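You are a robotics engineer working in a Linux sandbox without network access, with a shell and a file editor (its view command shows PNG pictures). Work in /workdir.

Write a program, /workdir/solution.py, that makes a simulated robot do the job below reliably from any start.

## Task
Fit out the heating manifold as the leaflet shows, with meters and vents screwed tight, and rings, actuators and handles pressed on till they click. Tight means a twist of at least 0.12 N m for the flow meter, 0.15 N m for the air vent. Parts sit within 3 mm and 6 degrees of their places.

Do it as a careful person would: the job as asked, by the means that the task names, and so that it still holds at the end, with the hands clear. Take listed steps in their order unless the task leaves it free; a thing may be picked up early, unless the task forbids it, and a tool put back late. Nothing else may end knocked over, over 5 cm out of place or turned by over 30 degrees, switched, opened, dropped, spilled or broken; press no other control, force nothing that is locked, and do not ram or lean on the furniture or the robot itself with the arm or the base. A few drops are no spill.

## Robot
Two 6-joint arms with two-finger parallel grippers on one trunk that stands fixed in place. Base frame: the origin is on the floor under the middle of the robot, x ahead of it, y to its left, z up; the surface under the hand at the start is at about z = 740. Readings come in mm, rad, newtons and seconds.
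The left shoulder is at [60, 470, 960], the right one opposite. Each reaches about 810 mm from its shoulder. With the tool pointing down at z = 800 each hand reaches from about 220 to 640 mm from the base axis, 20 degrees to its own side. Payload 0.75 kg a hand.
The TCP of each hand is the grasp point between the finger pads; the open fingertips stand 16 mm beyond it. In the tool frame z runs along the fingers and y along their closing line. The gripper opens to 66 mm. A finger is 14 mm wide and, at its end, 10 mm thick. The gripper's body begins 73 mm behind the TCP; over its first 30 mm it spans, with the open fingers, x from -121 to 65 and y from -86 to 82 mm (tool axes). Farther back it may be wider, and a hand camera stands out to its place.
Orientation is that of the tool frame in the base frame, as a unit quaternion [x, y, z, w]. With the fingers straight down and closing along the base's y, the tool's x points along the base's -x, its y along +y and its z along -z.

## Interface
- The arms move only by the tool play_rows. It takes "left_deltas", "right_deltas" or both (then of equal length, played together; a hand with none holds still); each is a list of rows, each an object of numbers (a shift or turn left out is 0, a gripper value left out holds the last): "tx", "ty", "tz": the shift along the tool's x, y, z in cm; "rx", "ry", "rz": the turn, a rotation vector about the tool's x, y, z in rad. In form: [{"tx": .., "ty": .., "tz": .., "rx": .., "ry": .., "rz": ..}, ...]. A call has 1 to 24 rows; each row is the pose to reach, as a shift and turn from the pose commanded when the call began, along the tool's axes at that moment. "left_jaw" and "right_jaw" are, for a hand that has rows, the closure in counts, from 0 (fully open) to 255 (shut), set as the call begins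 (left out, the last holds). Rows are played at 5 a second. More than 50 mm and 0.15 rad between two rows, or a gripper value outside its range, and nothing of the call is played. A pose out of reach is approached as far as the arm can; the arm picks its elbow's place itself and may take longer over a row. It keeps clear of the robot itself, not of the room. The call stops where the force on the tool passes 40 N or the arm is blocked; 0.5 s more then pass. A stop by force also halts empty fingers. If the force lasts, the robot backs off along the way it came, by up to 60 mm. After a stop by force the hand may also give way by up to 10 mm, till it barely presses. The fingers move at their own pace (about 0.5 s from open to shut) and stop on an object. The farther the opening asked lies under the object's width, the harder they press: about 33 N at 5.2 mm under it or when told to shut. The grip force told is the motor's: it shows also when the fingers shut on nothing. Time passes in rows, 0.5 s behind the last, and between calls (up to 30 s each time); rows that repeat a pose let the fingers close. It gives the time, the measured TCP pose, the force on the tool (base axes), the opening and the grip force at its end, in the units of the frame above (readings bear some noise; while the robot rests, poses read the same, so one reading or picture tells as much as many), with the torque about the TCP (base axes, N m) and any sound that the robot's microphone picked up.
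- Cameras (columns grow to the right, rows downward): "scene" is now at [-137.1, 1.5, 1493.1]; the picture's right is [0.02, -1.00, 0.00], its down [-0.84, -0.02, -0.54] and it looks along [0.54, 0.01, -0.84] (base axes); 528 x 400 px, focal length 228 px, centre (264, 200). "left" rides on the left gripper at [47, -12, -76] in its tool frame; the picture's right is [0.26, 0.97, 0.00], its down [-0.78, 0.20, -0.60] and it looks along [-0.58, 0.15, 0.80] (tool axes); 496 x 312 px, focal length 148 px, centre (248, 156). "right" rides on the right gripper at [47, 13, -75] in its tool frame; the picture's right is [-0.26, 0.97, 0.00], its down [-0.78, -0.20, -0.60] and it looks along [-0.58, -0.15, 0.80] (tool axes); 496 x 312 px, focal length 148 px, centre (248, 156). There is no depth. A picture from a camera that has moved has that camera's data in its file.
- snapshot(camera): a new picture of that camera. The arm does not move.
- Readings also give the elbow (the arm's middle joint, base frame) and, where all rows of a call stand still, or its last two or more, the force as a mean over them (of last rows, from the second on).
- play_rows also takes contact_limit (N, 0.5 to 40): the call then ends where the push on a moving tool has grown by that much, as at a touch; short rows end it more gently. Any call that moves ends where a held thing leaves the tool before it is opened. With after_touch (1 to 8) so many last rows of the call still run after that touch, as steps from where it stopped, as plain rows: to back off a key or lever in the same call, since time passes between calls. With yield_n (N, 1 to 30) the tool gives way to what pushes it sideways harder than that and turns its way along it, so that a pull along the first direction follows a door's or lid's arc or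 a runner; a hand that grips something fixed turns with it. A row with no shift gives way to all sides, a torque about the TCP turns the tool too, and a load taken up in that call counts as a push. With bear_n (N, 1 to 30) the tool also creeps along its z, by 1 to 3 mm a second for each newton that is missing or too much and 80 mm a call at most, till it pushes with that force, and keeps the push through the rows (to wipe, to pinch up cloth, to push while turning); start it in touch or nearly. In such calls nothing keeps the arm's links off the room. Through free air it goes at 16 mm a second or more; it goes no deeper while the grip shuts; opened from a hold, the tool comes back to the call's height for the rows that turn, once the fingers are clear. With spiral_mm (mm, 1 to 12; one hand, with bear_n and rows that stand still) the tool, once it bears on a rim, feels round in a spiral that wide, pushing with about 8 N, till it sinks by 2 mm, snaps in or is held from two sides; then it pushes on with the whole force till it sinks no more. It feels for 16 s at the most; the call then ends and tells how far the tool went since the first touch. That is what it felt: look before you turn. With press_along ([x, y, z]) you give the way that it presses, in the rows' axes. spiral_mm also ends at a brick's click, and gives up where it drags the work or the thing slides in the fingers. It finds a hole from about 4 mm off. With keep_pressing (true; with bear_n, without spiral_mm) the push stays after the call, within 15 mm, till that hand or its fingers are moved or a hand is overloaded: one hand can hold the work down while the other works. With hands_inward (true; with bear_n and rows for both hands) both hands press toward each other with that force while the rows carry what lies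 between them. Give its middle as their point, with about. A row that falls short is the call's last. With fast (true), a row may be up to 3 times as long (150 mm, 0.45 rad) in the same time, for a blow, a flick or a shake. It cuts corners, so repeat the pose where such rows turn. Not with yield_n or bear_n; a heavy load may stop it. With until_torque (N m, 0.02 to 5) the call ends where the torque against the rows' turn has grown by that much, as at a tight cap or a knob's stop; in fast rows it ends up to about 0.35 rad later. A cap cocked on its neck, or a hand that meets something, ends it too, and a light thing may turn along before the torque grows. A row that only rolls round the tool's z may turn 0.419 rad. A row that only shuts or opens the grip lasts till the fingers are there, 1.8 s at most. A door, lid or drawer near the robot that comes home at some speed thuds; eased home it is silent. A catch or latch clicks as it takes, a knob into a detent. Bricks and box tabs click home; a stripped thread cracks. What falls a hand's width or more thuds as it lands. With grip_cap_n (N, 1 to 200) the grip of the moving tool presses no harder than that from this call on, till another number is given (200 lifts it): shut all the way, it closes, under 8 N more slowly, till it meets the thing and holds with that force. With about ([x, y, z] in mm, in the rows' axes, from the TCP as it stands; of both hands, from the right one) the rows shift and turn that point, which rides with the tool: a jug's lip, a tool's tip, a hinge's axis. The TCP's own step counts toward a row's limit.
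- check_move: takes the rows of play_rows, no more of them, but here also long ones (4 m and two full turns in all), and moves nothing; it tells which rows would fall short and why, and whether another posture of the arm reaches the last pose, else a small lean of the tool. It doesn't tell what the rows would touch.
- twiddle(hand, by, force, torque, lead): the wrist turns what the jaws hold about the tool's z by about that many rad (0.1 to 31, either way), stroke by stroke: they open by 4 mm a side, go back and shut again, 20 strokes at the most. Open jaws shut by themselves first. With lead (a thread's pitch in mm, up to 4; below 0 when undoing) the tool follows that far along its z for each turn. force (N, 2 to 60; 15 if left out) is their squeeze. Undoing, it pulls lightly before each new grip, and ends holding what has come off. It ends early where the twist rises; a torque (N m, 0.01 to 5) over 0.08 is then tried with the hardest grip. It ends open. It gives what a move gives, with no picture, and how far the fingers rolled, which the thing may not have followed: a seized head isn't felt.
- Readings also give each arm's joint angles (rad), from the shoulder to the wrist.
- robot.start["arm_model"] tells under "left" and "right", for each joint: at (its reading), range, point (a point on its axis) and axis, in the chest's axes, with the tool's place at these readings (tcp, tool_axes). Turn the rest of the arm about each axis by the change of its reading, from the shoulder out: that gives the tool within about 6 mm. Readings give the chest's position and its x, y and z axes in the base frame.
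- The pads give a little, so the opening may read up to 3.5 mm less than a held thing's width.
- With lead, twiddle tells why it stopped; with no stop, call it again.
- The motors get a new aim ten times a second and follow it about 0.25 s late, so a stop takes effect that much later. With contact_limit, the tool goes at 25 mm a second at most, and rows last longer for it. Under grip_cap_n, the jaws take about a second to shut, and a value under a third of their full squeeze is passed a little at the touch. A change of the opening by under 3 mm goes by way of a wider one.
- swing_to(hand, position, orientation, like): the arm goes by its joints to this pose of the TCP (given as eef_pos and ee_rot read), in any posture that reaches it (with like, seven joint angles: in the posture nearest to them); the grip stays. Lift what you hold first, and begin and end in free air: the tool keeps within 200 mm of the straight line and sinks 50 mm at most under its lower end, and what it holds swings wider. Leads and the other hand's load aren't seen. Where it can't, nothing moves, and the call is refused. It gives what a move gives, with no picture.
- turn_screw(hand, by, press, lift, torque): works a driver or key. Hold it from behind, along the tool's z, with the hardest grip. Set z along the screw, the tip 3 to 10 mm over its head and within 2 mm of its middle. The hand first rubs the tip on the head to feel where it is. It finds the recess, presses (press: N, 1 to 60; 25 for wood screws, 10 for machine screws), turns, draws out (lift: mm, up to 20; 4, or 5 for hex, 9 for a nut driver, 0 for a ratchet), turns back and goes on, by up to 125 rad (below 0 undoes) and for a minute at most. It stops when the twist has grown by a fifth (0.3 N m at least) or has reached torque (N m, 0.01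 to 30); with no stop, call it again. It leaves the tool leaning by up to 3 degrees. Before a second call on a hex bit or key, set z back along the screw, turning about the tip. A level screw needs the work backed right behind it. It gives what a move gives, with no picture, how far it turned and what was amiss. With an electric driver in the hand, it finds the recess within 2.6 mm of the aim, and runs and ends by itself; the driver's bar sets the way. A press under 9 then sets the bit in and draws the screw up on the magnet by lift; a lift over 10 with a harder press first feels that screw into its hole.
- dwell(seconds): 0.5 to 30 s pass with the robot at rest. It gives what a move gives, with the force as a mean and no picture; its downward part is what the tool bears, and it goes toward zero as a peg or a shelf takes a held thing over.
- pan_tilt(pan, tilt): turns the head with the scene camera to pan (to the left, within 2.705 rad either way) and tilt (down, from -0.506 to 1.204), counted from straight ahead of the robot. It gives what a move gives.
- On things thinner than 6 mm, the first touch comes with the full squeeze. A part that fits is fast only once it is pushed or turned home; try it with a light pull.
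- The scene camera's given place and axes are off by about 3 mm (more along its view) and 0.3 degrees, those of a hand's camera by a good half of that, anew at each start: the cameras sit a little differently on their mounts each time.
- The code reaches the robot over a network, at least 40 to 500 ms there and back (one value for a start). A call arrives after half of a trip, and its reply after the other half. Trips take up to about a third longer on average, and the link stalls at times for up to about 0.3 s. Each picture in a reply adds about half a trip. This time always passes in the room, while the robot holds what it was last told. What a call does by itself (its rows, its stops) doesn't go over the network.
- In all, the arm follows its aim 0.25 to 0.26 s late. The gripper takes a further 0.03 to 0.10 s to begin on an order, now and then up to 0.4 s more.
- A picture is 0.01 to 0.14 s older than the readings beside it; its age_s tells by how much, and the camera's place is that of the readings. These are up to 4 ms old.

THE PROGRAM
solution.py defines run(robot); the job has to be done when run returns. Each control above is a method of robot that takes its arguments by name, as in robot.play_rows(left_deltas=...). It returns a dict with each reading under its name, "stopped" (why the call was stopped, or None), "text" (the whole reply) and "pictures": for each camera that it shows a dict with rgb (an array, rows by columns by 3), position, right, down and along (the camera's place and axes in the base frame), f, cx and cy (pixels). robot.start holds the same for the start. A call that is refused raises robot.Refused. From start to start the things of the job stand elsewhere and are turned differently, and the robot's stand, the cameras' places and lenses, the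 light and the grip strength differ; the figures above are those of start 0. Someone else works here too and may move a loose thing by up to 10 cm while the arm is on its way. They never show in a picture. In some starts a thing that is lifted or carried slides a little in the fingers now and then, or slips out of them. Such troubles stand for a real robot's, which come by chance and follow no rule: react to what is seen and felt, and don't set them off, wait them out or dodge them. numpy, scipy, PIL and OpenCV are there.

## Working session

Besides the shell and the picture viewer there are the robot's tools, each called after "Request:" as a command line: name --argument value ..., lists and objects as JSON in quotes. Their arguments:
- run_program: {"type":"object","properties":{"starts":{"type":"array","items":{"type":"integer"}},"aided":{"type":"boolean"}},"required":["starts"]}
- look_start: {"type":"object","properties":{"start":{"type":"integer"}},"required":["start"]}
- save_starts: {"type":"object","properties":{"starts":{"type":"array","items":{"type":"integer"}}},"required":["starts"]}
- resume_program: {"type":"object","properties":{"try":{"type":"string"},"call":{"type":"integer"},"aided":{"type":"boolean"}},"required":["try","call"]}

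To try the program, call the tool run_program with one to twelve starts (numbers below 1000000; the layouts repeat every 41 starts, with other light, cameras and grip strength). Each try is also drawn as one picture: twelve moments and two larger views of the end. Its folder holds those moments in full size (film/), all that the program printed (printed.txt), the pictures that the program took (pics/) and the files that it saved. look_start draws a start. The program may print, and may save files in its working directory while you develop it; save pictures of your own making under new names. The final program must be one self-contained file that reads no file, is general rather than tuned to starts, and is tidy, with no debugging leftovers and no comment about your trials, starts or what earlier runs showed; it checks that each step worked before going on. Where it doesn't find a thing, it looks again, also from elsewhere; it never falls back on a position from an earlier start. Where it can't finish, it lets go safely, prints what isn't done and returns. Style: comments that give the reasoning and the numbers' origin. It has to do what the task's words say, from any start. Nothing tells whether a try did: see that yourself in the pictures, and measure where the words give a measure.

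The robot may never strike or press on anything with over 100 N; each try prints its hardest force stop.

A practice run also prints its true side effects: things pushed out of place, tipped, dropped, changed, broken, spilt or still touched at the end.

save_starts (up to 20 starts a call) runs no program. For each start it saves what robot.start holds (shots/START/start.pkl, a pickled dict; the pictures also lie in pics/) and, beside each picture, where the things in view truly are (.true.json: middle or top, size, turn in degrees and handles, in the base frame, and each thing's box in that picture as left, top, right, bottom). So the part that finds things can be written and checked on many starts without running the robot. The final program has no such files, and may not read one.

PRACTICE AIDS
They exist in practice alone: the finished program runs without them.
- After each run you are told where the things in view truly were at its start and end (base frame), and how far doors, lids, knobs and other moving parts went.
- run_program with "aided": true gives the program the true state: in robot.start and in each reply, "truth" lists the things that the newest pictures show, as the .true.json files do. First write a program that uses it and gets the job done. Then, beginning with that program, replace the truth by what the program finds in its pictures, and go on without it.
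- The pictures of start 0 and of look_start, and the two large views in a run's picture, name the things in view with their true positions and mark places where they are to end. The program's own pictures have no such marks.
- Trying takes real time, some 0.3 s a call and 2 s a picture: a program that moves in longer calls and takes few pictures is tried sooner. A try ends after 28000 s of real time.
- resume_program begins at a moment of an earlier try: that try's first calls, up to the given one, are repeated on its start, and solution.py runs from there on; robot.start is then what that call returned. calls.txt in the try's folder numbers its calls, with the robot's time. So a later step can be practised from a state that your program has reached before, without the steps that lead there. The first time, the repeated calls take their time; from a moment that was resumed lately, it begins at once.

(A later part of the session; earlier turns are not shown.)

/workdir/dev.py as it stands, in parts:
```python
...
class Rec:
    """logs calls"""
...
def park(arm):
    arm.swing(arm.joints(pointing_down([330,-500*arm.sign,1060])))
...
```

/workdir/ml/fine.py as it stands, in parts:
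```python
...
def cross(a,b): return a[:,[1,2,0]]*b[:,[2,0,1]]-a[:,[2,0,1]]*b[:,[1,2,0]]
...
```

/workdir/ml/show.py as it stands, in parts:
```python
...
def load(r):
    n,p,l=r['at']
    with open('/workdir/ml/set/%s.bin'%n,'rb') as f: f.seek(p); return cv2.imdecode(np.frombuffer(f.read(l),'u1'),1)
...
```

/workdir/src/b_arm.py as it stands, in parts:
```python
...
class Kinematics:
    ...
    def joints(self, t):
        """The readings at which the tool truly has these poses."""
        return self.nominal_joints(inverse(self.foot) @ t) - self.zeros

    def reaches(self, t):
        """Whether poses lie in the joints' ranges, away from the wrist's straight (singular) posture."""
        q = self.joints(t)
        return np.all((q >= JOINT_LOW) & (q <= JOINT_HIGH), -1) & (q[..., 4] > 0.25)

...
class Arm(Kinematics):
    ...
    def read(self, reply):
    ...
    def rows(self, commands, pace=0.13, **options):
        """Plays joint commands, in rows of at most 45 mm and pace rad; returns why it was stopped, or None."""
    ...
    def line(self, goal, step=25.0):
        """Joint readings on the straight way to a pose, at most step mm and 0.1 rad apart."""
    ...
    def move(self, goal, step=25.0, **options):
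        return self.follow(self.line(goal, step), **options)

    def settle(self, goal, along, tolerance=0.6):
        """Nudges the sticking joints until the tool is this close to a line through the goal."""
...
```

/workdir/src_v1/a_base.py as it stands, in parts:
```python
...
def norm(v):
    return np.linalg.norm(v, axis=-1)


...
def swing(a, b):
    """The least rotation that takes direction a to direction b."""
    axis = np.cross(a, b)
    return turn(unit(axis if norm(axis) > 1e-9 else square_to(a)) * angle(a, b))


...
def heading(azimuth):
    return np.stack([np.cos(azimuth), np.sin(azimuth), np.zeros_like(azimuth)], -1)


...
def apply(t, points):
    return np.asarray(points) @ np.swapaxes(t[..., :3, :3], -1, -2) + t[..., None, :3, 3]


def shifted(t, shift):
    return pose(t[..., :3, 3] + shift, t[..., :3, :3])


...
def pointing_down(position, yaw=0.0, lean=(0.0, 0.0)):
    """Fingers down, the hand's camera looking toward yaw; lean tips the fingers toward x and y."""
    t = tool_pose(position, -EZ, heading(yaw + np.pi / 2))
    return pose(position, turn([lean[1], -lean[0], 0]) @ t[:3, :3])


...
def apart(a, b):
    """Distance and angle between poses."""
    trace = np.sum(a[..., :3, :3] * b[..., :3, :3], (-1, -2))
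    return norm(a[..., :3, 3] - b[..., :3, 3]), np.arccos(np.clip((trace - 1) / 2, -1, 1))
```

Request:
run_program --starts '[126,127,130,131,133]'

```text
start 126: the program ran to its end; ended at 196 s after 128 calls; force stops 0; side effects: none; picture: runs/028_start126/film.png
truly, at the start (base frame, mm): valve insert middle [275.0, 134.0, 754.0], turned -168.0 degrees; valve insert middle [304.0, 223.0, 755.0], turned 29.0 degrees; valve insert middle [301.0, 49.0, 755.0], turned -157.0 degrees; dial thermometer middle [448.0, 187.0, 771.0], turned -75.0 degrees; inlet cap middle [585.0, 335.0, 750.0], turned 75.0 degrees; dial thermometer middle [641.0, 184.0, 757.0], turned -145.0 degrees; inlet cap middle [566.0, -56.0, 750.0], turned -54.0 degrees; flow meter middle [411.0, 336.0, 776.0], turned 178.0 degrees; lock ring middle [326.0, 343.0, 746.0], turned 163.0 degrees; valve actuator middle [471.0, 339.0, 766.0], turned -138.0 degrees; flow meter middle [581.0, 16.0, 790.0], turned 98.0 degrees; lock ring middle [361.0, 183.0, 760.0], turned 151.0 degrees; valve actuator middle [377.0, 88.0, 780.0], turned -32.0 degrees; flow meter middle [303.0, -24.0, 776.0], turned -47.0 degrees; lock ring middle [448.0, -10.0, 760.0], turned -148.0 degrees; valve actuator middle [633.0, 273.0, 766.0], turned -71.0 degrees
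truly, at the end (base frame, mm): valve insert middle [275.0, 134.0, 754.0], turned -168.0 degrees; valve insert middle [304.0, 223.0, 755.0], turned 29.0 degrees; valve insert middle [301.0, 49.0, 755.0], turned -157.0 degrees; dial thermometer middle [448.0, 187.0, 771.0], turned -75.0 degrees; inlet cap middle [585.0, 335.0, 750.0], turned 75.0 degrees; dial thermometer middle [641.0, 184.0, 757.0], turned -145.0 degrees; inlet cap middle [566.0, -56.0, 750.0], turned -54.0 degrees; flow meter middle [411.0, 336.0, 776.0], turned 178.0 degrees; lock ring middle [326.0, 343.0, 746.0], turned 163.0 degrees; valve actuator middle [471.0, 339.0, 766.0], turned -138.0 degrees; flow meter middle [581.0, 16.0, 790.0], turned 98.0 degrees; lock ring middle [361.0, 183.0, 760.0], turned 151.0 degrees; valve actuator middle [377.0, 88.0, 780.0], turned -32.0 degrees; flow meter middle [303.0, -24.0, 776.0], turned -47.0 degrees; lock ring middle [448.0, -10.0, 760.0], turned -148.0 degrees; valve actuator middle [633.0, 273.0, 766.0], turned -71.0 degrees

start 127: the program ran to its end; ended at 154 s after 128 calls; force stops 0; side effects: none; picture: runs/028_start127/film.png
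truly, at the start (base frame, mm): valve insert middle [633.0, 208.0, 755.0], turned -4.0 degrees; valve insert middle [415.0, -150.0, 755.0], turned -33.0 degrees; valve insert middle [318.0, -145.0, 755.0], turned -144.0 degrees; dial thermometer middle [600.0, 97.0, 757.0], turned -62.0 degrees; inlet cap middle [538.0, -142.0, 757.0], turned -82.0 degrees; dial thermometer middle [347.0, 63.0, 771.0], turned 150.0 degrees; inlet cap middle [374.0, 245.0, 750.0], turned -170.0 degrees; flow meter middle [372.0, 160.0, 790.0], turned -66.0 degrees; lock ring middle [296.0, 0.0, 746.0], turned -160.0 degrees; valve actuator middle [526.0, 2.0, 780.0], turned -72.0 degrees; flow meter middle [470.0, 120.0, 775.0], turned 76.0 degrees; lock ring middle [298.0, 261.0, 746.0], turned 41.0 degrees; valve actuator middle [581.0, 238.0, 766.0], turned 78.0 degrees; flow meter middle [432.0, 4.0, 790.0], turned 134.0 degrees; lock ring middle [479.0, 242.0, 746.0], turned -46.0 degrees; valve actuator middle [532.0, 110.0, 780.0], turned -102.0 degrees
truly, at the end (base frame, mm): valve insert middle [633.0, 208.0, 755.0], turned -4.0 degrees; valve insert middle [415.0, -150.0, 755.0], turned -33.0 degrees; valve insert middle [318.0, -145.0, 755.0], turned -144.0 degrees; dial thermometer middle [600.0, 97.0, 757.0], turned -62.0 degrees; inlet cap middle [538.0, -142.0, 757.0], turned -82.0 degrees; dial thermometer middle [347.0, 63.0, 771.0], turned 150.0 degrees; inlet cap middle [374.0, 245.0, 750.0], turned -170.0 degrees; flow meter middle [372.0, 160.0, 790.0], turned -66.0 degrees; lock ring middle [296.0, 0.0, 746.0], turned -160.0 degrees; valve actuator middle [526.0, 2.0, 780.0], turned -72.0 degrees; flow meter middle [470.0, 120.0, 775.0], turned 76.0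 degrees; lock ring middle [298.0, 261.0, 746.0], turned 41.0 degrees; valve actuator middle [581.0, 238.0, 766.0], turned 78.0 degrees; flow meter middle [432.0, 4.0, 790.0], turned 134.0 degrees; lock ring middle [479.0, 242.0, 746.0], turned -46.0 degrees; valve actuator middle [532.0, 110.0, 780.0], turned -102.0 degrees

start 130: the program ran to its end; ended at 196 s after 128 calls; force stops 0; side effects: none; picture: runs/028_start130/film.png
truly, at the start (base frame, mm): valve insert middle [418.0, 92.0, 769.0], turned -52.0 degrees; valve insert middle [595.0, 114.0, 755.0], turned -178.0 degrees; valve insert middle [532.0, 12.0, 769.0], turned -42.0 degrees; dial thermometer middle [603.0, 239.0, 757.0], turned 6.0 degrees; inlet cap middle [573.0, 178.0, 750.0], turned 4.0 degrees; dial thermometer middle [473.0, 181.0, 771.0], turned -130.0 degrees; inlet cap middle [358.0, -112.0, 750.0], turned 105.0 degrees; flow meter middle [264.0, 279.0, 776.0], turned 140.0 degrees; lock ring middle [320.0, 329.0, 746.0], turned -178.0 degrees; valve actuator middle [413.0, 316.0, 766.0], turned 65.0 degrees; flow meter middle [243.0, 123.0, 776.0], turned -105.0 degrees; lock ring middle [300.0, 83.0, 760.0], turned -3.0 degrees; valve actuator middle [489.0, 255.0, 780.0], turned -9.0 degrees; flow meter middle [441.0, 60.0, 764.0], turned -121.0 degrees; lock ring middle [358.0, 68.0, 760.0], turned -163.0 degrees; valve actuator middle [516.0, 104.0, 780.0], turned -50.0 degrees
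truly, at the end (base frame, mm): valve insert middle [418.0, 92.0, 769.0], turned -52.0 degrees; valve insert middle [595.0, 114.0, 755.0], turned -178.0 degrees; valve insert middle [532.0, 12.0, 769.0], turned -42.0 degrees; dial thermometer middle [603.0, 239.0, 757.0], turned 6.0 degrees; inlet cap middle [573.0, 178.0, 750.0], turned 4.0 degrees; dial thermometer middle [473.0, 181.0, 771.0], turned -130.0 degrees; inlet cap middle [358.0, -112.0, 750.0], turned 105.0 degrees; flow meter middle [264.0, 279.0, 776.0], turned 140.0 degrees; lock ring middle [320.0, 329.0, 746.0], turned -178.0 degrees; valve actuator middle [413.0, 316.0, 766.0], turned 65.0 degrees; flow meter middle [243.0, 123.0, 776.0], turned -105.0 degrees; lock ring middle [300.0, 83.0, 760.0], turned -3.0 degrees; valve actuator middle [489.0, 255.0, 780.0], turned -9.0 degrees; flow meter middle [441.0, 60.0, 764.0], turned -121.0 degrees; lock ring middle [358.0, 68.0, 760.0], turned -163.0 degrees; valve actuator middle [516.0, 104.0, 780.0], turned -50.0 degrees

start 131: the program ran to its end; ended at 168 s after 128 calls; force stops 0; side effects: none; picture: runs/028_start131/film.png
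truly, at the start (base frame, mm): valve insert middle [545.0, 64.0, 769.0], turned 71.0 degrees; valve insert middle [431.0, 83.0, 769.0], turned 88.0 degrees; valve insert middle [495.0, 75.0, 769.0], turned 52.0 degrees; dial thermometer middle [418.0, 306.0, 757.0], turned 90.0 degrees; inlet cap middle [366.0, -100.0, 750.0], turned 161.0 degrees; dial thermometer middle [389.0, 136.0, 771.0], turned 117.0 degrees; inlet cap middle [494.0, -10.0, 764.0], turned 50.0 degrees; flow meter middle [364.0, 311.0, 776.0], turned 178.0 degrees; lock ring middle [490.0, 274.0, 755.0], turned -86.0 degrees; valve actuator middle [629.0, 322.0, 760.0], turned -180.0 degrees; flow meter middle [431.0, -2.0, 790.0], turned -28.0 degrees; lock ring middle [409.0, 207.0, 760.0], turned 83.0 degrees; valve actuator middle [664.0, 160.0, 766.0], turned 167.0 degrees; flow meter middle [351.0, -7.0, 776.0], turned 108.0 degrees; lock ring middle [599.0, 222.0, 760.0], turned 166.0 degrees; valve actuator middle [547.0, -132.0, 760.0], turned 7.0 degrees
truly, at the end (base frame, mm): valve insert middle [545.0, 64.0, 769.0], turned 71.0 degrees; valve insert middle [431.0, 83.0, 769.0], turned 88.0 degrees; valve insert middle [495.0, 75.0, 769.0], turned 52.0 degrees; dial thermometer middle [418.0, 306.0, 757.0], turned 90.0 degrees; inlet cap middle [366.0, -100.0, 750.0], turned 161.0 degrees; dial thermometer middle [389.0, 136.0, 771.0], turned 117.0 degrees; inlet cap middle [494.0, -10.0, 764.0], turned 50.0 degrees; flow meter middle [364.0, 311.0, 776.0], turned 178.0 degrees; lock ring middle [490.0, 274.0, 755.0], turned -86.0 degrees; valve actuator middle [629.0, 322.0, 760.0], turned -180.0 degrees; flow meter middle [431.0, -2.0, 790.0], turned -28.0 degrees;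 lock ring middle [409.0, 207.0, 760.0], turned 83.0 degrees; valve actuator middle [664.0, 160.0, 766.0], turned 167.0 degrees; flow meter middle [351.0, -7.0, 776.0], turned 108.0 degrees; lock ring middle [599.0, 222.0, 760.0], turned 166.0 degrees; valve actuator middle [547.0, -132.0, 760.0], turned 7.0 degrees

start 133: the program ran to its end; ended at 180 s after 128 calls; force stops 0; side effects: none; picture: runs/028_start133/film.png
truly, at the start (base frame, mm): valve insert middle [300.0, 167.0, 755.0], turned 178.0 degrees; valve insert middle [376.0, 242.0, 769.0], turned 115.0 degrees; valve insert middle [532.0, 134.0, 769.0], turned -124.0 degrees; dial thermometer middle [408.0, 331.0, 752.0], turned 127.0 degrees; inlet cap middle [364.0, -58.0, 750.0], turned 141.0 degrees; dial thermometer middle [455.0, 205.0, 771.0], turned -155.0 degrees; inlet cap middle [545.0, -47.0, 750.0], turned 83.0 degrees; flow meter middle [495.0, 48.0, 764.0], turned -139.0 degrees; lock ring middle [637.0, 209.0, 746.0], turned 77.0 degrees; valve actuator middle [461.0, 383.0, 760.0], turned 172.0 degrees; flow meter middle [606.0, 336.0, 776.0], turned -35.0 degrees; lock ring middle [510.0, 70.0, 760.0], turned 3.0 degrees; valve actuator middle [522.0, 219.0, 780.0], turned 103.0 degrees; flow meter middle [350.0, 375.0, 776.0], turned 113.0 degrees; lock ring middle [310.0, 70.0, 754.0], turned 2.0 degrees; valve actuator middle [405.0, 98.0, 780.0], turned 129.0 degrees
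truly, at the end (base frame, mm): valve insert middle [300.0, 167.0, 755.0], turned 178.0 degrees; valve insert middle [376.0, 242.0, 769.0], turned 115.0 degrees; valve insert middle [532.0, 134.0, 769.0], turned -124.0 degrees; dial thermometer middle [408.0, 331.0, 752.0], turned 127.0 degrees; inlet cap middle [364.0, -58.0, 750.0], turned 141.0 degrees; dial thermometer middle [455.0, 205.0, 771.0], turned -155.0 degrees; inlet cap middle [545.0, -47.0, 750.0], turned 83.0 degrees; flow meter middle [495.0, 48.0, 764.0], turned -139.0 degrees; lock ring middle [637.0, 209.0, 746.0], turned 77.0 degrees; valve actuator middle [461.0, 383.0, 760.0], turned 172.0 degrees; flow meter middle [606.0, 336.0, 776.0], turned -35.0 degrees; lock ring middle [510.0, 70.0, 760.0], turned 3.0 degrees; valve actuator middle [522.0, 219.0, 780.0], turned 103.0 degrees; flow meter middle [350.0, 375.0, 776.0], turned 113.0 degrees; lock ring middle [310.0, 70.0, 754.0], turned 2.0 degrees; valve actuator middle [405.0, 98.0, 780.0], turned 129.0 degrees
```

```bash
cd /workdir; cat > t55.py <<'E'
from dev import *
import glob
W,H=330,200; im=np.full((H*5,W*5,3),255,'u1')
for r,f in enumerate(sorted(glob.glob('runs/028_*/stick.pkl'))):
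    D=pickle.load(open(f,'rb')); out=[]
    for pi,(side,rec) in enumerate(D):
        c,q,sg,m=(np.array(x) for x in zip(*rec)); dq=np.diff(q,axis=0)*1e3; e=(c+sg-q)[1:]*1e3; row=[]
        for j in range(6):
            up,dn=dq[:,j]>.8,dq[:,j]<-.8; a,b=np.median(e[up,j]),np.median(e[dn,j]); row.append('%5.1f %5.1f (%.1f)'%((a-b)/2,(a+b)/2,np.std(np.r_[e[up,j]-a,e[dn,j]-b])))
            if j<5:
                o=np.array([j*W+W//2,r*H+H//2]); cv2.line(im,(j*W+5,o[1]),(j*W+W-5,o[1]),(200,200,200)); cv2.line(im,(o[0],r*H+5),(o[0],r*H+H-5),(200,200,200))
                for x,y in zip(dq[:,j],e[:,j]): cv2.circle(im,(int(o[0]+np.clip(x,-16,16)*10),int(o[1]-y*(5 if j in(1,2) else 12))),2,[(255,0,0),(0,150,0),(0,0,255),(0,0,0),(200,0,200),(0,150,200)][pi],-1)
        print(f[14:17],side[0],' | '.join(row),'creep',np.abs(dq[m[1:]==1]).max(0).round(1))
cv2.imwrite('/tmp/a.png',im)
E
python t55.py
```

```text
126 l   2.7   0.3 (1.5) |  11.6   1.3 (6.1) |   4.7  -0.5 (4.6) |  -0.5   0.1 (2.1) |   0.0   0.2 (2.7) |   2.5   0.5 (4.1) creep [0.3 1.  1.4 0.8 0.7 0.5]
126 l   2.1   1.3 (2.4) |   7.8   0.1 (3.3) |   4.9   3.6 (6.1) |   2.1  -1.0 (3.2) |   0.5  -2.8 (3.8) |   1.5   0.2 (3.6) creep [0.5 0.9 0.8 0.4 0.8 0.3]
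126 r   3.9   0.6 (1.6) |   8.1   1.3 (3.9) |   5.2  -1.1 (5.0) |   2.0  -0.3 (2.7) |  -1.2  -1.0 (3.0) |   2.0   2.7 (3.6) creep [0.5 0.4 1.  1.1 0.6 0.6]
126 r   4.0   0.8 (1.6) |   7.8   2.6 (3.0) |   6.5   0.6 (2.8) |  -0.5  -1.5 (3.9) |   0.1  -0.4 (4.0) |   3.0   1.4 (2.5) creep [3.4 0.4 1.5 4.  1.  0.8]
127 l   nan   nan (1.5) |   9.9   1.8 (4.7) |   4.5   1.3 (3.5) |   1.5   2.8 (2.2) |   1.5  -0.9 (3.8) |   3.5  -0.4 (4.0) creep [0.4 1.1 1.1 0.6 1.  0.1]
127 l   3.4   0.6 (1.1) |   9.5  -0.3 (1.7) |   4.7  -0.4 (3.4) |   1.5  -0.4 (3.1) |  -1.5   0.8 (3.3) |   3.7   1.3 (3.6) creep [0.3 0.3 1.3 1.1 0.7 0.3]
127 r   5.2   0.4 (1.7) |  10.1  -0.6 (2.6) |   5.1   1.9 (3.3) |   0.9   0.7 (2.7) |  -0.3  -1.8 (3.3) |   3.8  -0.7 (3.6) creep [0.6 0.5 0.5 1.1 0.6 0.5]
127 r   5.7   0.7 (1.3) |   9.9   0.3 (1.9) |   5.4  -1.5 (3.0) |   0.1  -1.4 (1.9) |   0.6   0.6 (3.3) |   0.7   2.1 (3.5) creep [0.7 1.4 1.3 0.8 0.8 0.5]
130 l   nan   nan (0.8) |  10.7   2.2 (5.6) |   4.0  -0.2 (2.2) |   1.2   0.7 (2.9) |  -2.2  -2.4 (2.9) |   3.0  -0.7 (3.5) creep [0.3 0.9 0.8 0.2 0.5 0.5]
130 l   4.6   1.2 (1.8) |   9.6   0.3 (1.9) |   4.5   0.3 (2.5) |  -0.1  -1.3 (2.4) |   0.2  -1.3 (2.9) |   3.0   3.4 (3.2) creep [0.4 0.8 0.7 0.1 0.7 2. ]
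130 r   4.5   0.2 (1.6) |  10.5  -0.2 (1.2) |   5.3   1.6 (2.8) |   1.4  -0.3 (2.3) |   0.0  -3.2 (2.1) |   2.9   0.3 (3.3) creep [0.4 0.6 1.  0.9 0.8 1. ]
130 r   5.4   0.6 (1.4) |   9.3  -0.1 (1.8) |   4.1   0.1 (2.0) |  -1.7  -1.4 (2.6) |   0.5  -1.4 (3.8) |   1.8   1.3 (3.9) creep [0.4 0.5 1.4 0.8 0.8 0.7]
131 l   3.2   0.9 (1.0) |   9.1   0.7 (4.6) |   4.8  -1.2 (2.9) |   0.6  -0.1 (2.1) |  -0.4  -0.3 (2.9) |   4.2   1.5 (2.7) creep [0.3 0.6 1.1 0.9 0.6 0.3]
131 l   2.9   0.5 (1.7) |   9.3   1.1 (2.5) |   8.2   0.0 (3.4) |   1.6  -1.7 (2.3) |   0.9  -1.3 (3.3) |   2.5   1.6 (3.8) creep [0.2 0.3 0.6 0.4 1.  1.2]
131 r   4.5   0.7 (1.2) |  10.1   1.5 (2.4) |   4.9  -1.0 (2.7) |   0.6   0.7 (2.1) |  -0.5  -0.6 (2.8) |   1.2  -1.2 (3.5) creep [0.4 0.8 1.3 0.7 0.6 1. ]
131 r   5.5   0.4 (2.0) |   9.1  -1.9 (2.6) |   4.5   1.1 (3.3) |  -0.8  -1.9 (2.4) |  -0.5  -1.9 (3.4) |   1.4  -0.3 (3.5) creep [0.4 0.5 1.2 1.1 1.  0.7]
133 l   2.8   0.7 (1.5) |  11.2   0.5 (4.5) |   3.6   1.4 (2.5) |   1.0   1.0 (2.3) |  -0.0  -1.6 (2.9) |   4.0   0.9 (3.8) creep [0.2 1.9 0.6 0.4 0.2 1.1]
133 l   3.1   0.7 (1.7) |   9.2  -1.0 (2.9) |   3.7   1.3 (2.8) |  -0.1  -2.5 (2.6) |  -0.8  -1.5 (2.8) |   3.2   1.8 (3.8) creep [0.4 0.8 1.  0.6 0.8 1.4]
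133 r   4.9   0.2 (1.6) |   8.8   1.0 (1.6) |   6.3   1.0 (3.1) |   1.2   0.7 (2.5) |   0.5  -1.0 (2.7) |   2.0   0.1 (4.4) creep [0.3 1.  1.2 0.1 0.7 0.1]
133 r   4.4  -0.3 (1.8) |   9.3  -0.8 (1.7) |   5.9  -0.3 (1.8) |   0.2  -1.7 (2.5) |  -0.6  -0.3 (2.7) |   3.1   1.3 (2.9) creep [0.8 0.6 0.9 1.  0.9 0.4]
numpy/_core/fromnumeric.py:3860: RuntimeWarning: Mean of empty slice.
  return _methods._mean(a, axis=axis, dtype=dtype,
numpy/_core/_methods.py:144: RuntimeWarning: invalid value encountered in scalar divide
  ret = ret.dtype.type(ret / rcount)
```

View /tmp/a.png

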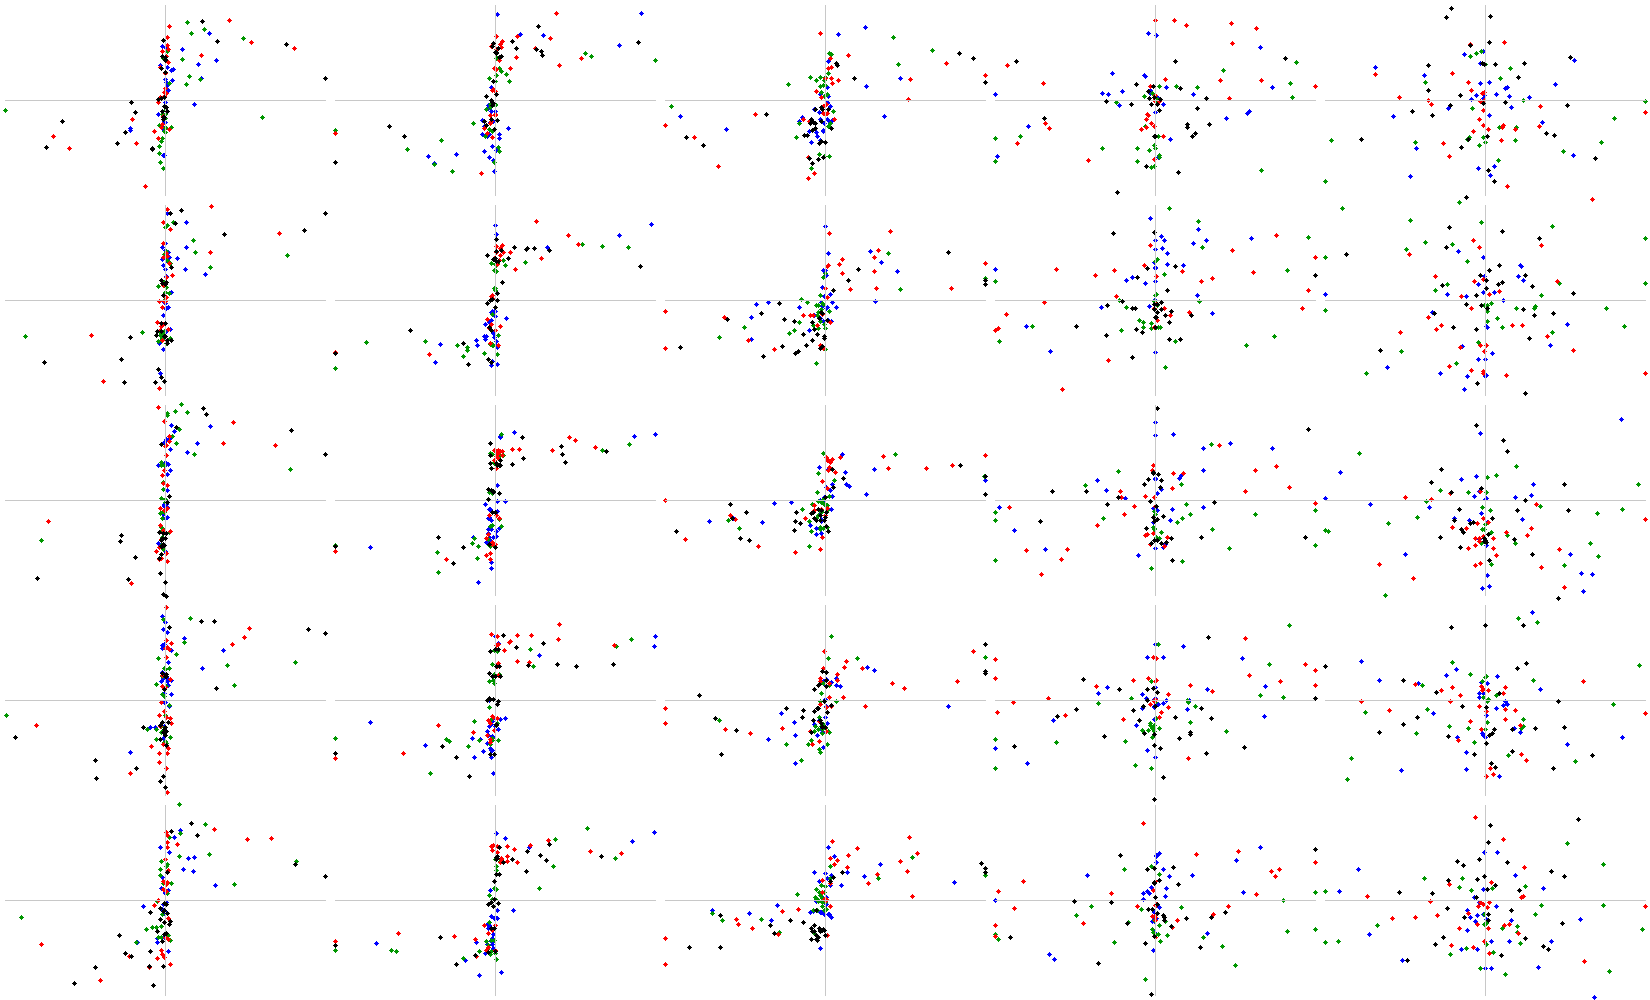

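```bash
cd /workdir; cat > exp_stick.py <<'E'
from dev import *
LOW=np.array([3.6,9.,5.5,1.,.5,3.])*1e-3
def fine(a,path,hold=2):
    path=np.atleast_2d(path); short=path[-1]-a.q; s=np.sign(short); slack=a.command+a.sag(a.q)-a.q
    lead=s*np.clip(s*slack,LOW,2*LOW+.006); c=np.where(np.abs(short)>.0007,path-a.sag(path)+lead,a.command)
    a.rows(np.vstack([c]+[c[-1]]*hold))
def go(robot):
    robot=Rec(robot); arms=[Arm(robot,'left'),Arm(robot,'right')]; rng=np.random.default_rng(int(os.getcwd()[-3:])); D=[]
    park(arms[0]); park(arms[1])
    for a in arms:
        n=0
        while n<(4 if a.sign<0 else 8):
            hor=n%2; ax=EY if hor else EZ; p=np.array([rng.uniform(380,560),rng.uniform(-150,-20) if hor or a.sign<0 else rng.uniform(-420,-200),960])
            T=pointing_down(p,rng.uniform(-3,3),rng.uniform(0,.7)*heading(rng.uniform(0,6.3)))
            if not(a.reaches(T) and a.reaches(shifted(T,30*ax+15*EZ)) and a.joints(T)[2]>.6 and a.joints(T)[4]>.45): continue
            n+=1; a.swing(a.joints(shifted(T,20*ax+15*EZ)))
            def err(): m=apply(a.tool,[15*EZ])[0]-apply(T,[15*EZ])[0]; return norm(np.cross(m,ax)),m@ax
            for var in 'ABCD':
                a.move(shifted(T,12*ax+15*EZ+rng.normal(size=3)*3)); a.move(shifted(T,12*ax+rng.normal(size=3)*.7)); n0=robot.n; E=[]
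                if var=='A': a.move(shifted(T,5*ax),4); a.settle(shifted(T,5*ax),ax)
                elif var in 'BD':
                    G=shifted(T,(5 if var=='B' else 3.5)*ax); fine(a,a.line(G,4))
                    for k in range(8):
                        E.append(err()[0])
                        if E[-1]<.5: break
                        fine(a,a.line(shifted(T,np.clip(err()[1]-(.6 if var=='D' else 0),1.5,6)*ax)))
                else:
                    for out in(8,6,4.5,3,2): fine(a,a.line(shifted(T,out*ax),4)); E.append(err()[0])
                e1=err(); n1=robot.n-n0
                if var=='A': a.move(shifted(T,-1*ax),3)
                else: fine(a,a.line(shifted(T,-1*ax),3))
                e2=err()
                if var=='A': a.move(shifted(T,-10*ax),3)
                else: fine(a,a.line(shifted(T,-10*ax),3))
                D.append((a.side,hor,var,n1,e1,e2,err(),E)); pickle.dump(D,open('stick.pkl','wb'))
        park(a)
E
cat > t55.py <<'E'
from dev import *
import glob
D=[d for f in glob.glob('runs/%s_*/stick.pkl'%sys.argv[1]) for d in pickle.load(open(f,'rb'))]
for hor in(0,1):
    for var in sorted({d[2] for d in D}):
        S=[d for d in D if d[1]==hor and d[2]==var]; pc=lambda x:np.percentile(x,[50,90,100])
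        print(hor,var,len(S),'calls %.1f'%np.mean([d[3] for d in S]),'settled',pc([d[4][0] for d in S]),'mouth',pc([d[5][0] for d in S]),'deep',pc([d[6][0] for d in S]),'lag',np.percentile([d[5][1]+1 for d in S],[0,50,100]),np.percentile([d[6][1]+10 for d in S],[0,50,100]))
E
```

```text
(no output)
```

Request:
run_program --starts '[126,130,131]'

```text
start 126: the program ran to its end; ended at 757 s after 459 calls; force stops 0; side effects: none; picture: runs/029_start126/film.png
truly, at the start (base frame, mm): valve insert middle [275.0, 134.0, 754.0], turned -168.0 degrees; valve insert middle [304.0, 223.0, 755.0], turned 29.0 degrees; valve insert middle [301.0, 49.0, 755.0], turned -157.0 degrees; dial thermometer middle [448.0, 187.0, 771.0], turned -75.0 degrees; inlet cap middle [585.0, 335.0, 750.0], turned 75.0 degrees; dial thermometer middle [641.0, 184.0, 757.0], turned -145.0 degrees; inlet cap middle [566.0, -56.0, 750.0], turned -54.0 degrees; flow meter middle [411.0, 336.0, 776.0], turned 178.0 degrees; lock ring middle [326.0, 343.0, 746.0], turned 163.0 degrees; valve actuator middle [471.0, 339.0, 766.0], turned -138.0 degrees; flow meter middle [581.0, 16.0, 790.0], turned 98.0 degrees; lock ring middle [361.0, 183.0, 760.0], turned 151.0 degrees; valve actuator middle [377.0, 88.0, 780.0], turned -32.0 degrees; flow meter middle [303.0, -24.0, 776.0], turned -47.0 degrees; lock ring middle [448.0, -10.0, 760.0], turned -148.0 degrees; valve actuator middle [633.0, 273.0, 766.0], turned -71.0 degrees
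truly, at the end (base frame, mm): valve insert middle [275.0, 134.0, 754.0], turned -168.0 degrees; valve insert middle [304.0, 223.0, 755.0], turned 29.0 degrees; valve insert middle [301.0, 49.0, 755.0], turned -157.0 degrees; dial thermometer middle [448.0, 187.0, 771.0], turned -75.0 degrees; inlet cap middle [585.0, 335.0, 750.0], turned 75.0 degrees; dial thermometer middle [641.0, 184.0, 757.0], turned -145.0 degrees; inlet cap middle [566.0, -56.0, 750.0], turned -54.0 degrees; flow meter middle [411.0, 336.0, 776.0], turned 178.0 degrees; lock ring middle [326.0, 343.0, 746.0], turned 163.0 degrees; valve actuator middle [471.0, 339.0, 766.0], turned -138.0 degrees; flow meter middle [581.0, 16.0, 790.0], turned 98.0 degrees; lock ring middle [361.0, 183.0, 760.0], turned 151.0 degrees; valve actuator middle [377.0, 88.0, 780.0], turned -32.0 degrees; flow meter middle [303.0, -24.0, 776.0], turned -47.0 degrees; lock ring middle [448.0, -10.0, 760.0], turned -148.0 degrees; valve actuator middle [633.0, 273.0, 766.0], turned -71.0 degrees

start 130: the program ran to its end; ended at 715 s after 430 calls; force stops 0; side effects: none; picture: runs/029_start130/film.png
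truly, at the start (base frame, mm): valve insert middle [418.0, 92.0, 769.0], turned -52.0 degrees; valve insert middle [595.0, 114.0, 755.0], turned -178.0 degrees; valve insert middle [532.0, 12.0, 769.0], turned -42.0 degrees; dial thermometer middle [603.0, 239.0, 757.0], turned 6.0 degrees; inlet cap middle [573.0, 178.0, 750.0], turned 4.0 degrees; dial thermometer middle [473.0, 181.0, 771.0], turned -130.0 degrees; inlet cap middle [358.0, -112.0, 750.0], turned 105.0 degrees; flow meter middle [264.0, 279.0, 776.0], turned 140.0 degrees; lock ring middle [320.0, 329.0, 746.0], turned -178.0 degrees; valve actuator middle [413.0, 316.0, 766.0], turned 65.0 degrees; flow meter middle [243.0, 123.0, 776.0], turned -105.0 degrees; lock ring middle [300.0, 83.0, 760.0], turned -3.0 degrees; valve actuator middle [489.0, 255.0, 780.0], turned -9.0 degrees; flow meter middle [441.0, 60.0, 764.0], turned -121.0 degrees; lock ring middle [358.0, 68.0, 760.0], turned -163.0 degrees; valve actuator middle [516.0, 104.0, 780.0], turned -50.0 degrees
truly, at the end (base frame, mm): valve insert middle [418.0, 92.0, 769.0], turned -52.0 degrees; valve insert middle [595.0, 114.0, 755.0], turned -178.0 degrees; valve insert middle [532.0, 12.0, 769.0], turned -42.0 degrees; dial thermometer middle [603.0, 239.0, 757.0], turned 6.0 degrees; inlet cap middle [573.0, 178.0, 750.0], turned 4.0 degrees; dial thermometer middle [473.0, 181.0, 771.0], turned -130.0 degrees; inlet cap middle [358.0, -112.0, 750.0], turned 105.0 degrees; flow meter middle [264.0, 279.0, 776.0], turned 140.0 degrees; lock ring middle [320.0, 329.0, 746.0], turned -178.0 degrees; valve actuator middle [413.0, 316.0, 766.0], turned 65.0 degrees; flow meter middle [243.0, 123.0, 776.0], turned -105.0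 degrees; lock ring middle [300.0, 83.0, 760.0], turned -3.0 degrees; valve actuator middle [489.0, 255.0, 780.0], turned -9.0 degrees; flow meter middle [441.0, 60.0, 764.0], turned -121.0 degrees; lock ring middle [358.0, 68.0, 760.0], turned -163.0 degrees; valve actuator middle [516.0, 104.0, 780.0], turned -50.0 degrees

start 131: the program ran to its end; ended at 639 s after 447 calls; force stops 0; side effects: none; picture: runs/029_start131/film.png
truly, at the start (base frame, mm): valve insert middle [545.0, 64.0, 769.0], turned 71.0 degrees; valve insert middle [431.0, 83.0, 769.0], turned 88.0 degrees; valve insert middle [495.0, 75.0, 769.0], turned 52.0 degrees; dial thermometer middle [418.0, 306.0, 757.0], turned 90.0 degrees; inlet cap middle [366.0, -100.0, 750.0], turned 161.0 degrees; dial thermometer middle [389.0, 136.0, 771.0], turned 117.0 degrees; inlet cap middle [494.0, -10.0, 764.0], turned 50.0 degrees; flow meter middle [364.0, 311.0, 776.0], turned 178.0 degrees; lock ring middle [490.0, 274.0, 755.0], turned -86.0 degrees; valve actuator middle [629.0, 322.0, 760.0], turned -180.0 degrees; flow meter middle [431.0, -2.0, 790.0], turned -28.0 degrees; lock ring middle [409.0, 207.0, 760.0], turned 83.0 degrees; valve actuator middle [664.0, 160.0, 766.0], turned 167.0 degrees; flow meter middle [351.0, -7.0, 776.0], turned 108.0 degrees; lock ring middle [599.0, 222.0, 760.0], turned 166.0 degrees; valve actuator middle [547.0, -132.0, 760.0], turned 7.0 degrees
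truly, at the end (base frame, mm): valve insert middle [545.0, 64.0, 769.0], turned 71.0 degrees; valve insert middle [431.0, 83.0, 769.0], turned 88.0 degrees; valve insert middle [495.0, 75.0, 769.0], turned 52.0 degrees; dial thermometer middle [418.0, 306.0, 757.0], turned 90.0 degrees; inlet cap middle [366.0, -100.0, 750.0], turned 161.0 degrees; dial thermometer middle [389.0, 136.0, 771.0], turned 117.0 degrees; inlet cap middle [494.0, -10.0, 764.0], turned 50.0 degrees; flow meter middle [364.0, 311.0, 776.0], turned 178.0 degrees; lock ring middle [490.0, 274.0, 755.0], turned -86.0 degrees; valve actuator middle [629.0, 322.0, 760.0], turned -180.0 degrees; flow meter middle [431.0, -2.0, 790.0], turned -28.0 degrees; lock ring middle [409.0, 207.0, 760.0], turned 83.0 degrees; valve actuator middle [664.0, 160.0, 766.0], turned 167.0 degrees; flow meter middle [351.0, -7.0, 776.0], turned 108.0 degrees; lock ring middle [599.0, 222.0, 760.0], turned 166.0 degrees; valve actuator middle [547.0, -132.0, 760.0], turned 7.0 degrees
```

```bash
cd /workdir; python t55.py 029; cat /tmp/b1.log /tmp/b2.log | wc -l
```

```text
0 A 18 calls 3.9 settled [0.46 1.4  2.17] mouth [0.8  1.53 1.81] deep [0.88 1.24 1.35] lag [-4.69 -0.56  2.32] [-3.25 -0.02  4.15]
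0 B 18 calls 4.1 settled [0.37 0.82 1.43] mouth [0.81 1.25 1.44] deep [0.6  1.41 1.8 ] lag [-1.43  0.27  2.66] [-3.99 -0.12  3.66]
0 C 18 calls 5.0 settled [0.87 1.65 1.99] mouth [0.67 1.41 1.55] deep [0.58 1.71 1.91] lag [-1.78  0.12  2.47] [-4.98  0.21  3.15]
0 D 18 calls 3.9 settled [0.32 0.42 1.26] mouth [0.67 1.06 2.06] deep [0.68 1.42 2.02] lag [-3.09 -0.29  3.93] [-1.47  0.48  2.99]
1 A 18 calls 5.2 settled [0.93 2.57 2.59] mouth [1.48 2.4  2.77] deep [1.7  2.72 2.74] lag [-0.66  0.58  1.5 ] [-0.41  0.61  1.45]
1 B 18 calls 6.4 settled [0.46 1.32 5.44] mouth [1.55 3.23 5.54] deep [0.81 1.58 3.42] lag [-2.13  0.61  1.61] [-1.38 -0.29  0.69]
1 C 18 calls 5.0 settled [0.74 1.53 2.78] mouth [0.88 2.07 2.47] deep [0.89 1.7  1.91] lag [-0.79  0.07  1.38] [-1.42 -0.13  0.43]
1 D 18 calls 6.1 settled [0.47 2.2  4.69] mouth [0.85 3.26 3.93] deep [1.1  2.32 2.72] lag [-1.02  0.1   1.57] [-1.36  0.14  1.46]
38
```

```bash
cd /workdir; cat > t56.py <<'E'
from dev import *
np.set_printoptions(precision=1)
D=pickle.load(open('runs/028_start130/stick.pkl','rb'))
side,rec=D[2]; c,q,sg,m=(np.array(x) for x in zip(*rec))
for i in range(1,len(c)): print(' | '.join('%5.1f %5.1f %5.1f'%(1e3*(c[i]-c[i-1])[j],1e3*(q[i]-q[i-1])[j],1e3*(c+sg-q)[i,j]) for j in range(5)))
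E
python t56.py
```

```text
-13.5  -3.3  -7.0 |   0.0   5.7   9.9 |   0.0  -9.4  -3.0 |   5.2   1.8   2.2 |   0.0   5.6  -5.7
 17.5   5.8   4.7 |   9.9   8.0  11.8 |  15.9   6.4   6.4 |   0.5   1.8   0.9 |   0.4  -5.3   0.0
  0.0   0.2   4.5 |   0.0   1.7  10.2 | -19.2  -8.9  -3.9 | -18.6 -11.3  -6.2 |  -5.8  -0.4  -5.3
  0.0   0.0   4.5 |   0.0   0.6   9.6 |  -1.8  -2.0  -3.7 |  26.1  20.1  -0.3 |   8.7   7.4  -4.1
  8.9   6.8   6.5 |   0.0   0.7   8.8 |  23.3  12.7   6.9 |  -3.3  -0.7  -2.9 |   0.1  -0.9  -3.2
  0.0  -0.0   6.5 |   0.0   0.1   8.7 |   0.0   0.4   6.5 |   0.0   0.9  -3.8 |   0.0  -0.1  -3.1
 -7.7  -0.4  -0.7 |  11.8  10.1  10.5 |   1.9   0.3   8.0 |   0.0  -0.9  -2.9 |  -0.4   1.1  -4.7
-12.8 -11.7  -1.8 |   0.0   0.7   9.8 |   0.0   0.2   7.8 |   0.0  -0.1  -2.8 |  -9.1  -7.2  -6.5
 -3.5  -0.4  -4.9 |   0.0   0.4   9.4 |  -1.2   1.1   5.6 |   0.0  -3.5   0.7 |   3.6  -3.4   0.5
  0.0   0.2  -5.1 |  -0.9   0.3   8.3 | -34.9 -29.2  -0.0 |  -8.6  -5.7  -2.1 |   0.0   8.0  -7.3
  0.0  -0.8  -4.3 |   4.4   2.5  10.2 |  26.3  17.3   8.9 | -13.2 -14.5  -0.6 |   2.7  -0.9  -3.8
  0.0   0.2  -4.5 |   0.0   0.4   9.8 |   0.0   0.8   8.1 |   0.0  -0.9   0.3 |   0.0  -0.6  -3.2
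  0.0  -0.5  -4.0 |  -2.0  -0.1   7.9 |   0.0   0.6   7.5 |  14.3  13.4   1.1 |   0.0   0.8  -4.1
  3.5   0.2  -0.7 | -24.5  -4.9 -11.9 |   2.4   1.5   8.4 |  10.0   6.4   4.6 |   0.0  -0.6  -3.5
 -4.8  -0.5  -5.0 | -26.3 -28.1 -10.3 | -30.4 -14.0  -7.8 | -19.0  -9.4  -5.0 |   2.6   2.1  -2.7
  6.8  -0.3   2.1 |  30.1   7.4  12.5 |   0.0  -0.3  -7.6 |  14.8   9.0   0.7 |   0.0  -0.8  -2.0
 -0.8  -0.2   1.4 | -15.7   0.4  -3.6 |  -5.8  -3.0 -10.4 | -13.6  -8.7  -4.2 |  -5.9  -8.0   0.2
  0.0   0.2   1.2 |   0.0  -0.6  -3.1 |   0.0  -0.5 -10.0 |   0.0  -0.4  -3.7 |   0.0  -0.4   0.7
  2.7   0.2   3.7 |   0.0   0.1  -3.1 |  -5.9  -6.6  -9.2 |   6.5  -0.2   2.9 |  -2.3   0.3  -1.9
 -4.6   0.0  -0.9 |  -5.7  -0.3  -8.6 |  12.7  -0.2   3.7 |  -5.5  -2.1  -0.5 |   3.1   4.2  -3.0
  0.0  -0.0  -0.9 |   0.0  -0.9  -7.7 |  -5.2   0.3  -1.8 |   0.0   0.0  -0.5 |   5.3   4.6  -2.4
  3.3  -0.1   2.4 |   0.3  -0.6  -6.8 |  -1.3   0.0  -3.1 |  15.6  12.2   2.8 | -13.6 -10.5  -5.4
  3.3   0.4   5.3 |  -2.3  -0.2  -8.8 |   0.0  -1.0  -2.1 |   2.3   2.9   2.2 |   1.2  -1.8  -2.3
  0.0   0.4   4.9 |   0.0   0.0  -8.8 |   0.0  -1.0  -1.0 |   0.0  -0.3   2.5 |   0.0   0.8  -3.2
 -8.5  -0.3  -3.3 |  -3.5  -0.4 -11.9 |   3.6   0.2   2.4 | -19.6 -12.8  -4.2 |  -3.3  -1.0  -5.5
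 18.9  11.1   4.6 |   0.0  -0.8 -11.1 |  -4.7  -0.3  -2.0 |   0.0  -3.0  -1.2 |  10.4   5.2  -0.4
-13.4   0.1  -9.0 |   0.0  -0.4 -10.7 |  16.5   5.8   8.7 |  13.8  10.1   2.4 |  -5.1  -3.2  -2.3
  6.4  -0.5  -2.1 |  17.0   0.1   6.2 |   0.0   0.1   8.5 |  -4.4   1.2  -3.2 |  -3.4  -1.7  -4.0
  0.0   0.5  -2.6 |   3.8  -0.0   9.9 |   8.0  10.1   6.3 |   0.0  -3.3   0.2 |  20.5  17.9  -1.7
  0.0  -0.1  -2.5 |   0.0   0.1   9.8 |   0.0   0.4   6.0 |   0.0  -0.0   0.2 |   0.0  -0.1  -1.6
```

```bash
cd /workdir; python - <<'E'
s=open('exp_stick.py').read()
s=s.replace("def go(robot):","""def slow(a,goal,step=1.,least=3):
    q=a.line(goal)[-1]; short=q-a.q; s=np.sign(short); slack=a.command+a.sag(a.q)-a.q; n=max(least,int(apart(a.tool,goal)[0]/step)+1)
    f=np.r_[0,np.arange(1,n)/(n-.5),1,1]; path=a.q+f[:,None]*short
    lead=s*np.clip(s*slack,LOW,2*LOW+.006); c=np.where(np.abs(short)>.0007,path-a.sag(path)+lead,a.command)
    a.rows(c); a.trail.append((short,slack,a.q-q,a.command+a.sag(a.q)-a.q))
def go(robot):""")
a=s.index("            for var in 'ABCD':"); b=s.index("                D.append(")
s=s[:a]+"""            for var in 'EFG':
                a.move(shifted(T,12*ax+15*EZ+rng.normal(size=3)*3)); a.move(shifted(T,12*ax+rng.normal(size=3)*.7)); n0=robot.n; E=[]; a.trail=[]; st=.5 if var=='G' else 1.
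                if var in 'EG':
                    slow(a,shifted(T,4*ax),st)
                    for k in range(8):
                        E.append(err()[0])
                        if E[-1]<.5: break
                        slow(a,shifted(T,np.clip(err()[1]-.5,1.5,6)*ax),st,int(3/st))
                else:
                    for out in(7,5,3.5,2): slow(a,shifted(T,out*ax)); E.append(err()[0])
                e1=err(); n1=robot.n-n0; slow(a,shifted(T,-1*ax),st); e2=err(); slow(a,shifted(T,-10*ax),st)
"""+s[b:].replace("err(),E)","err(),E,a.trail)")
open('exp_stick.py','w').write(s)
E
```

```text
(no output)
```

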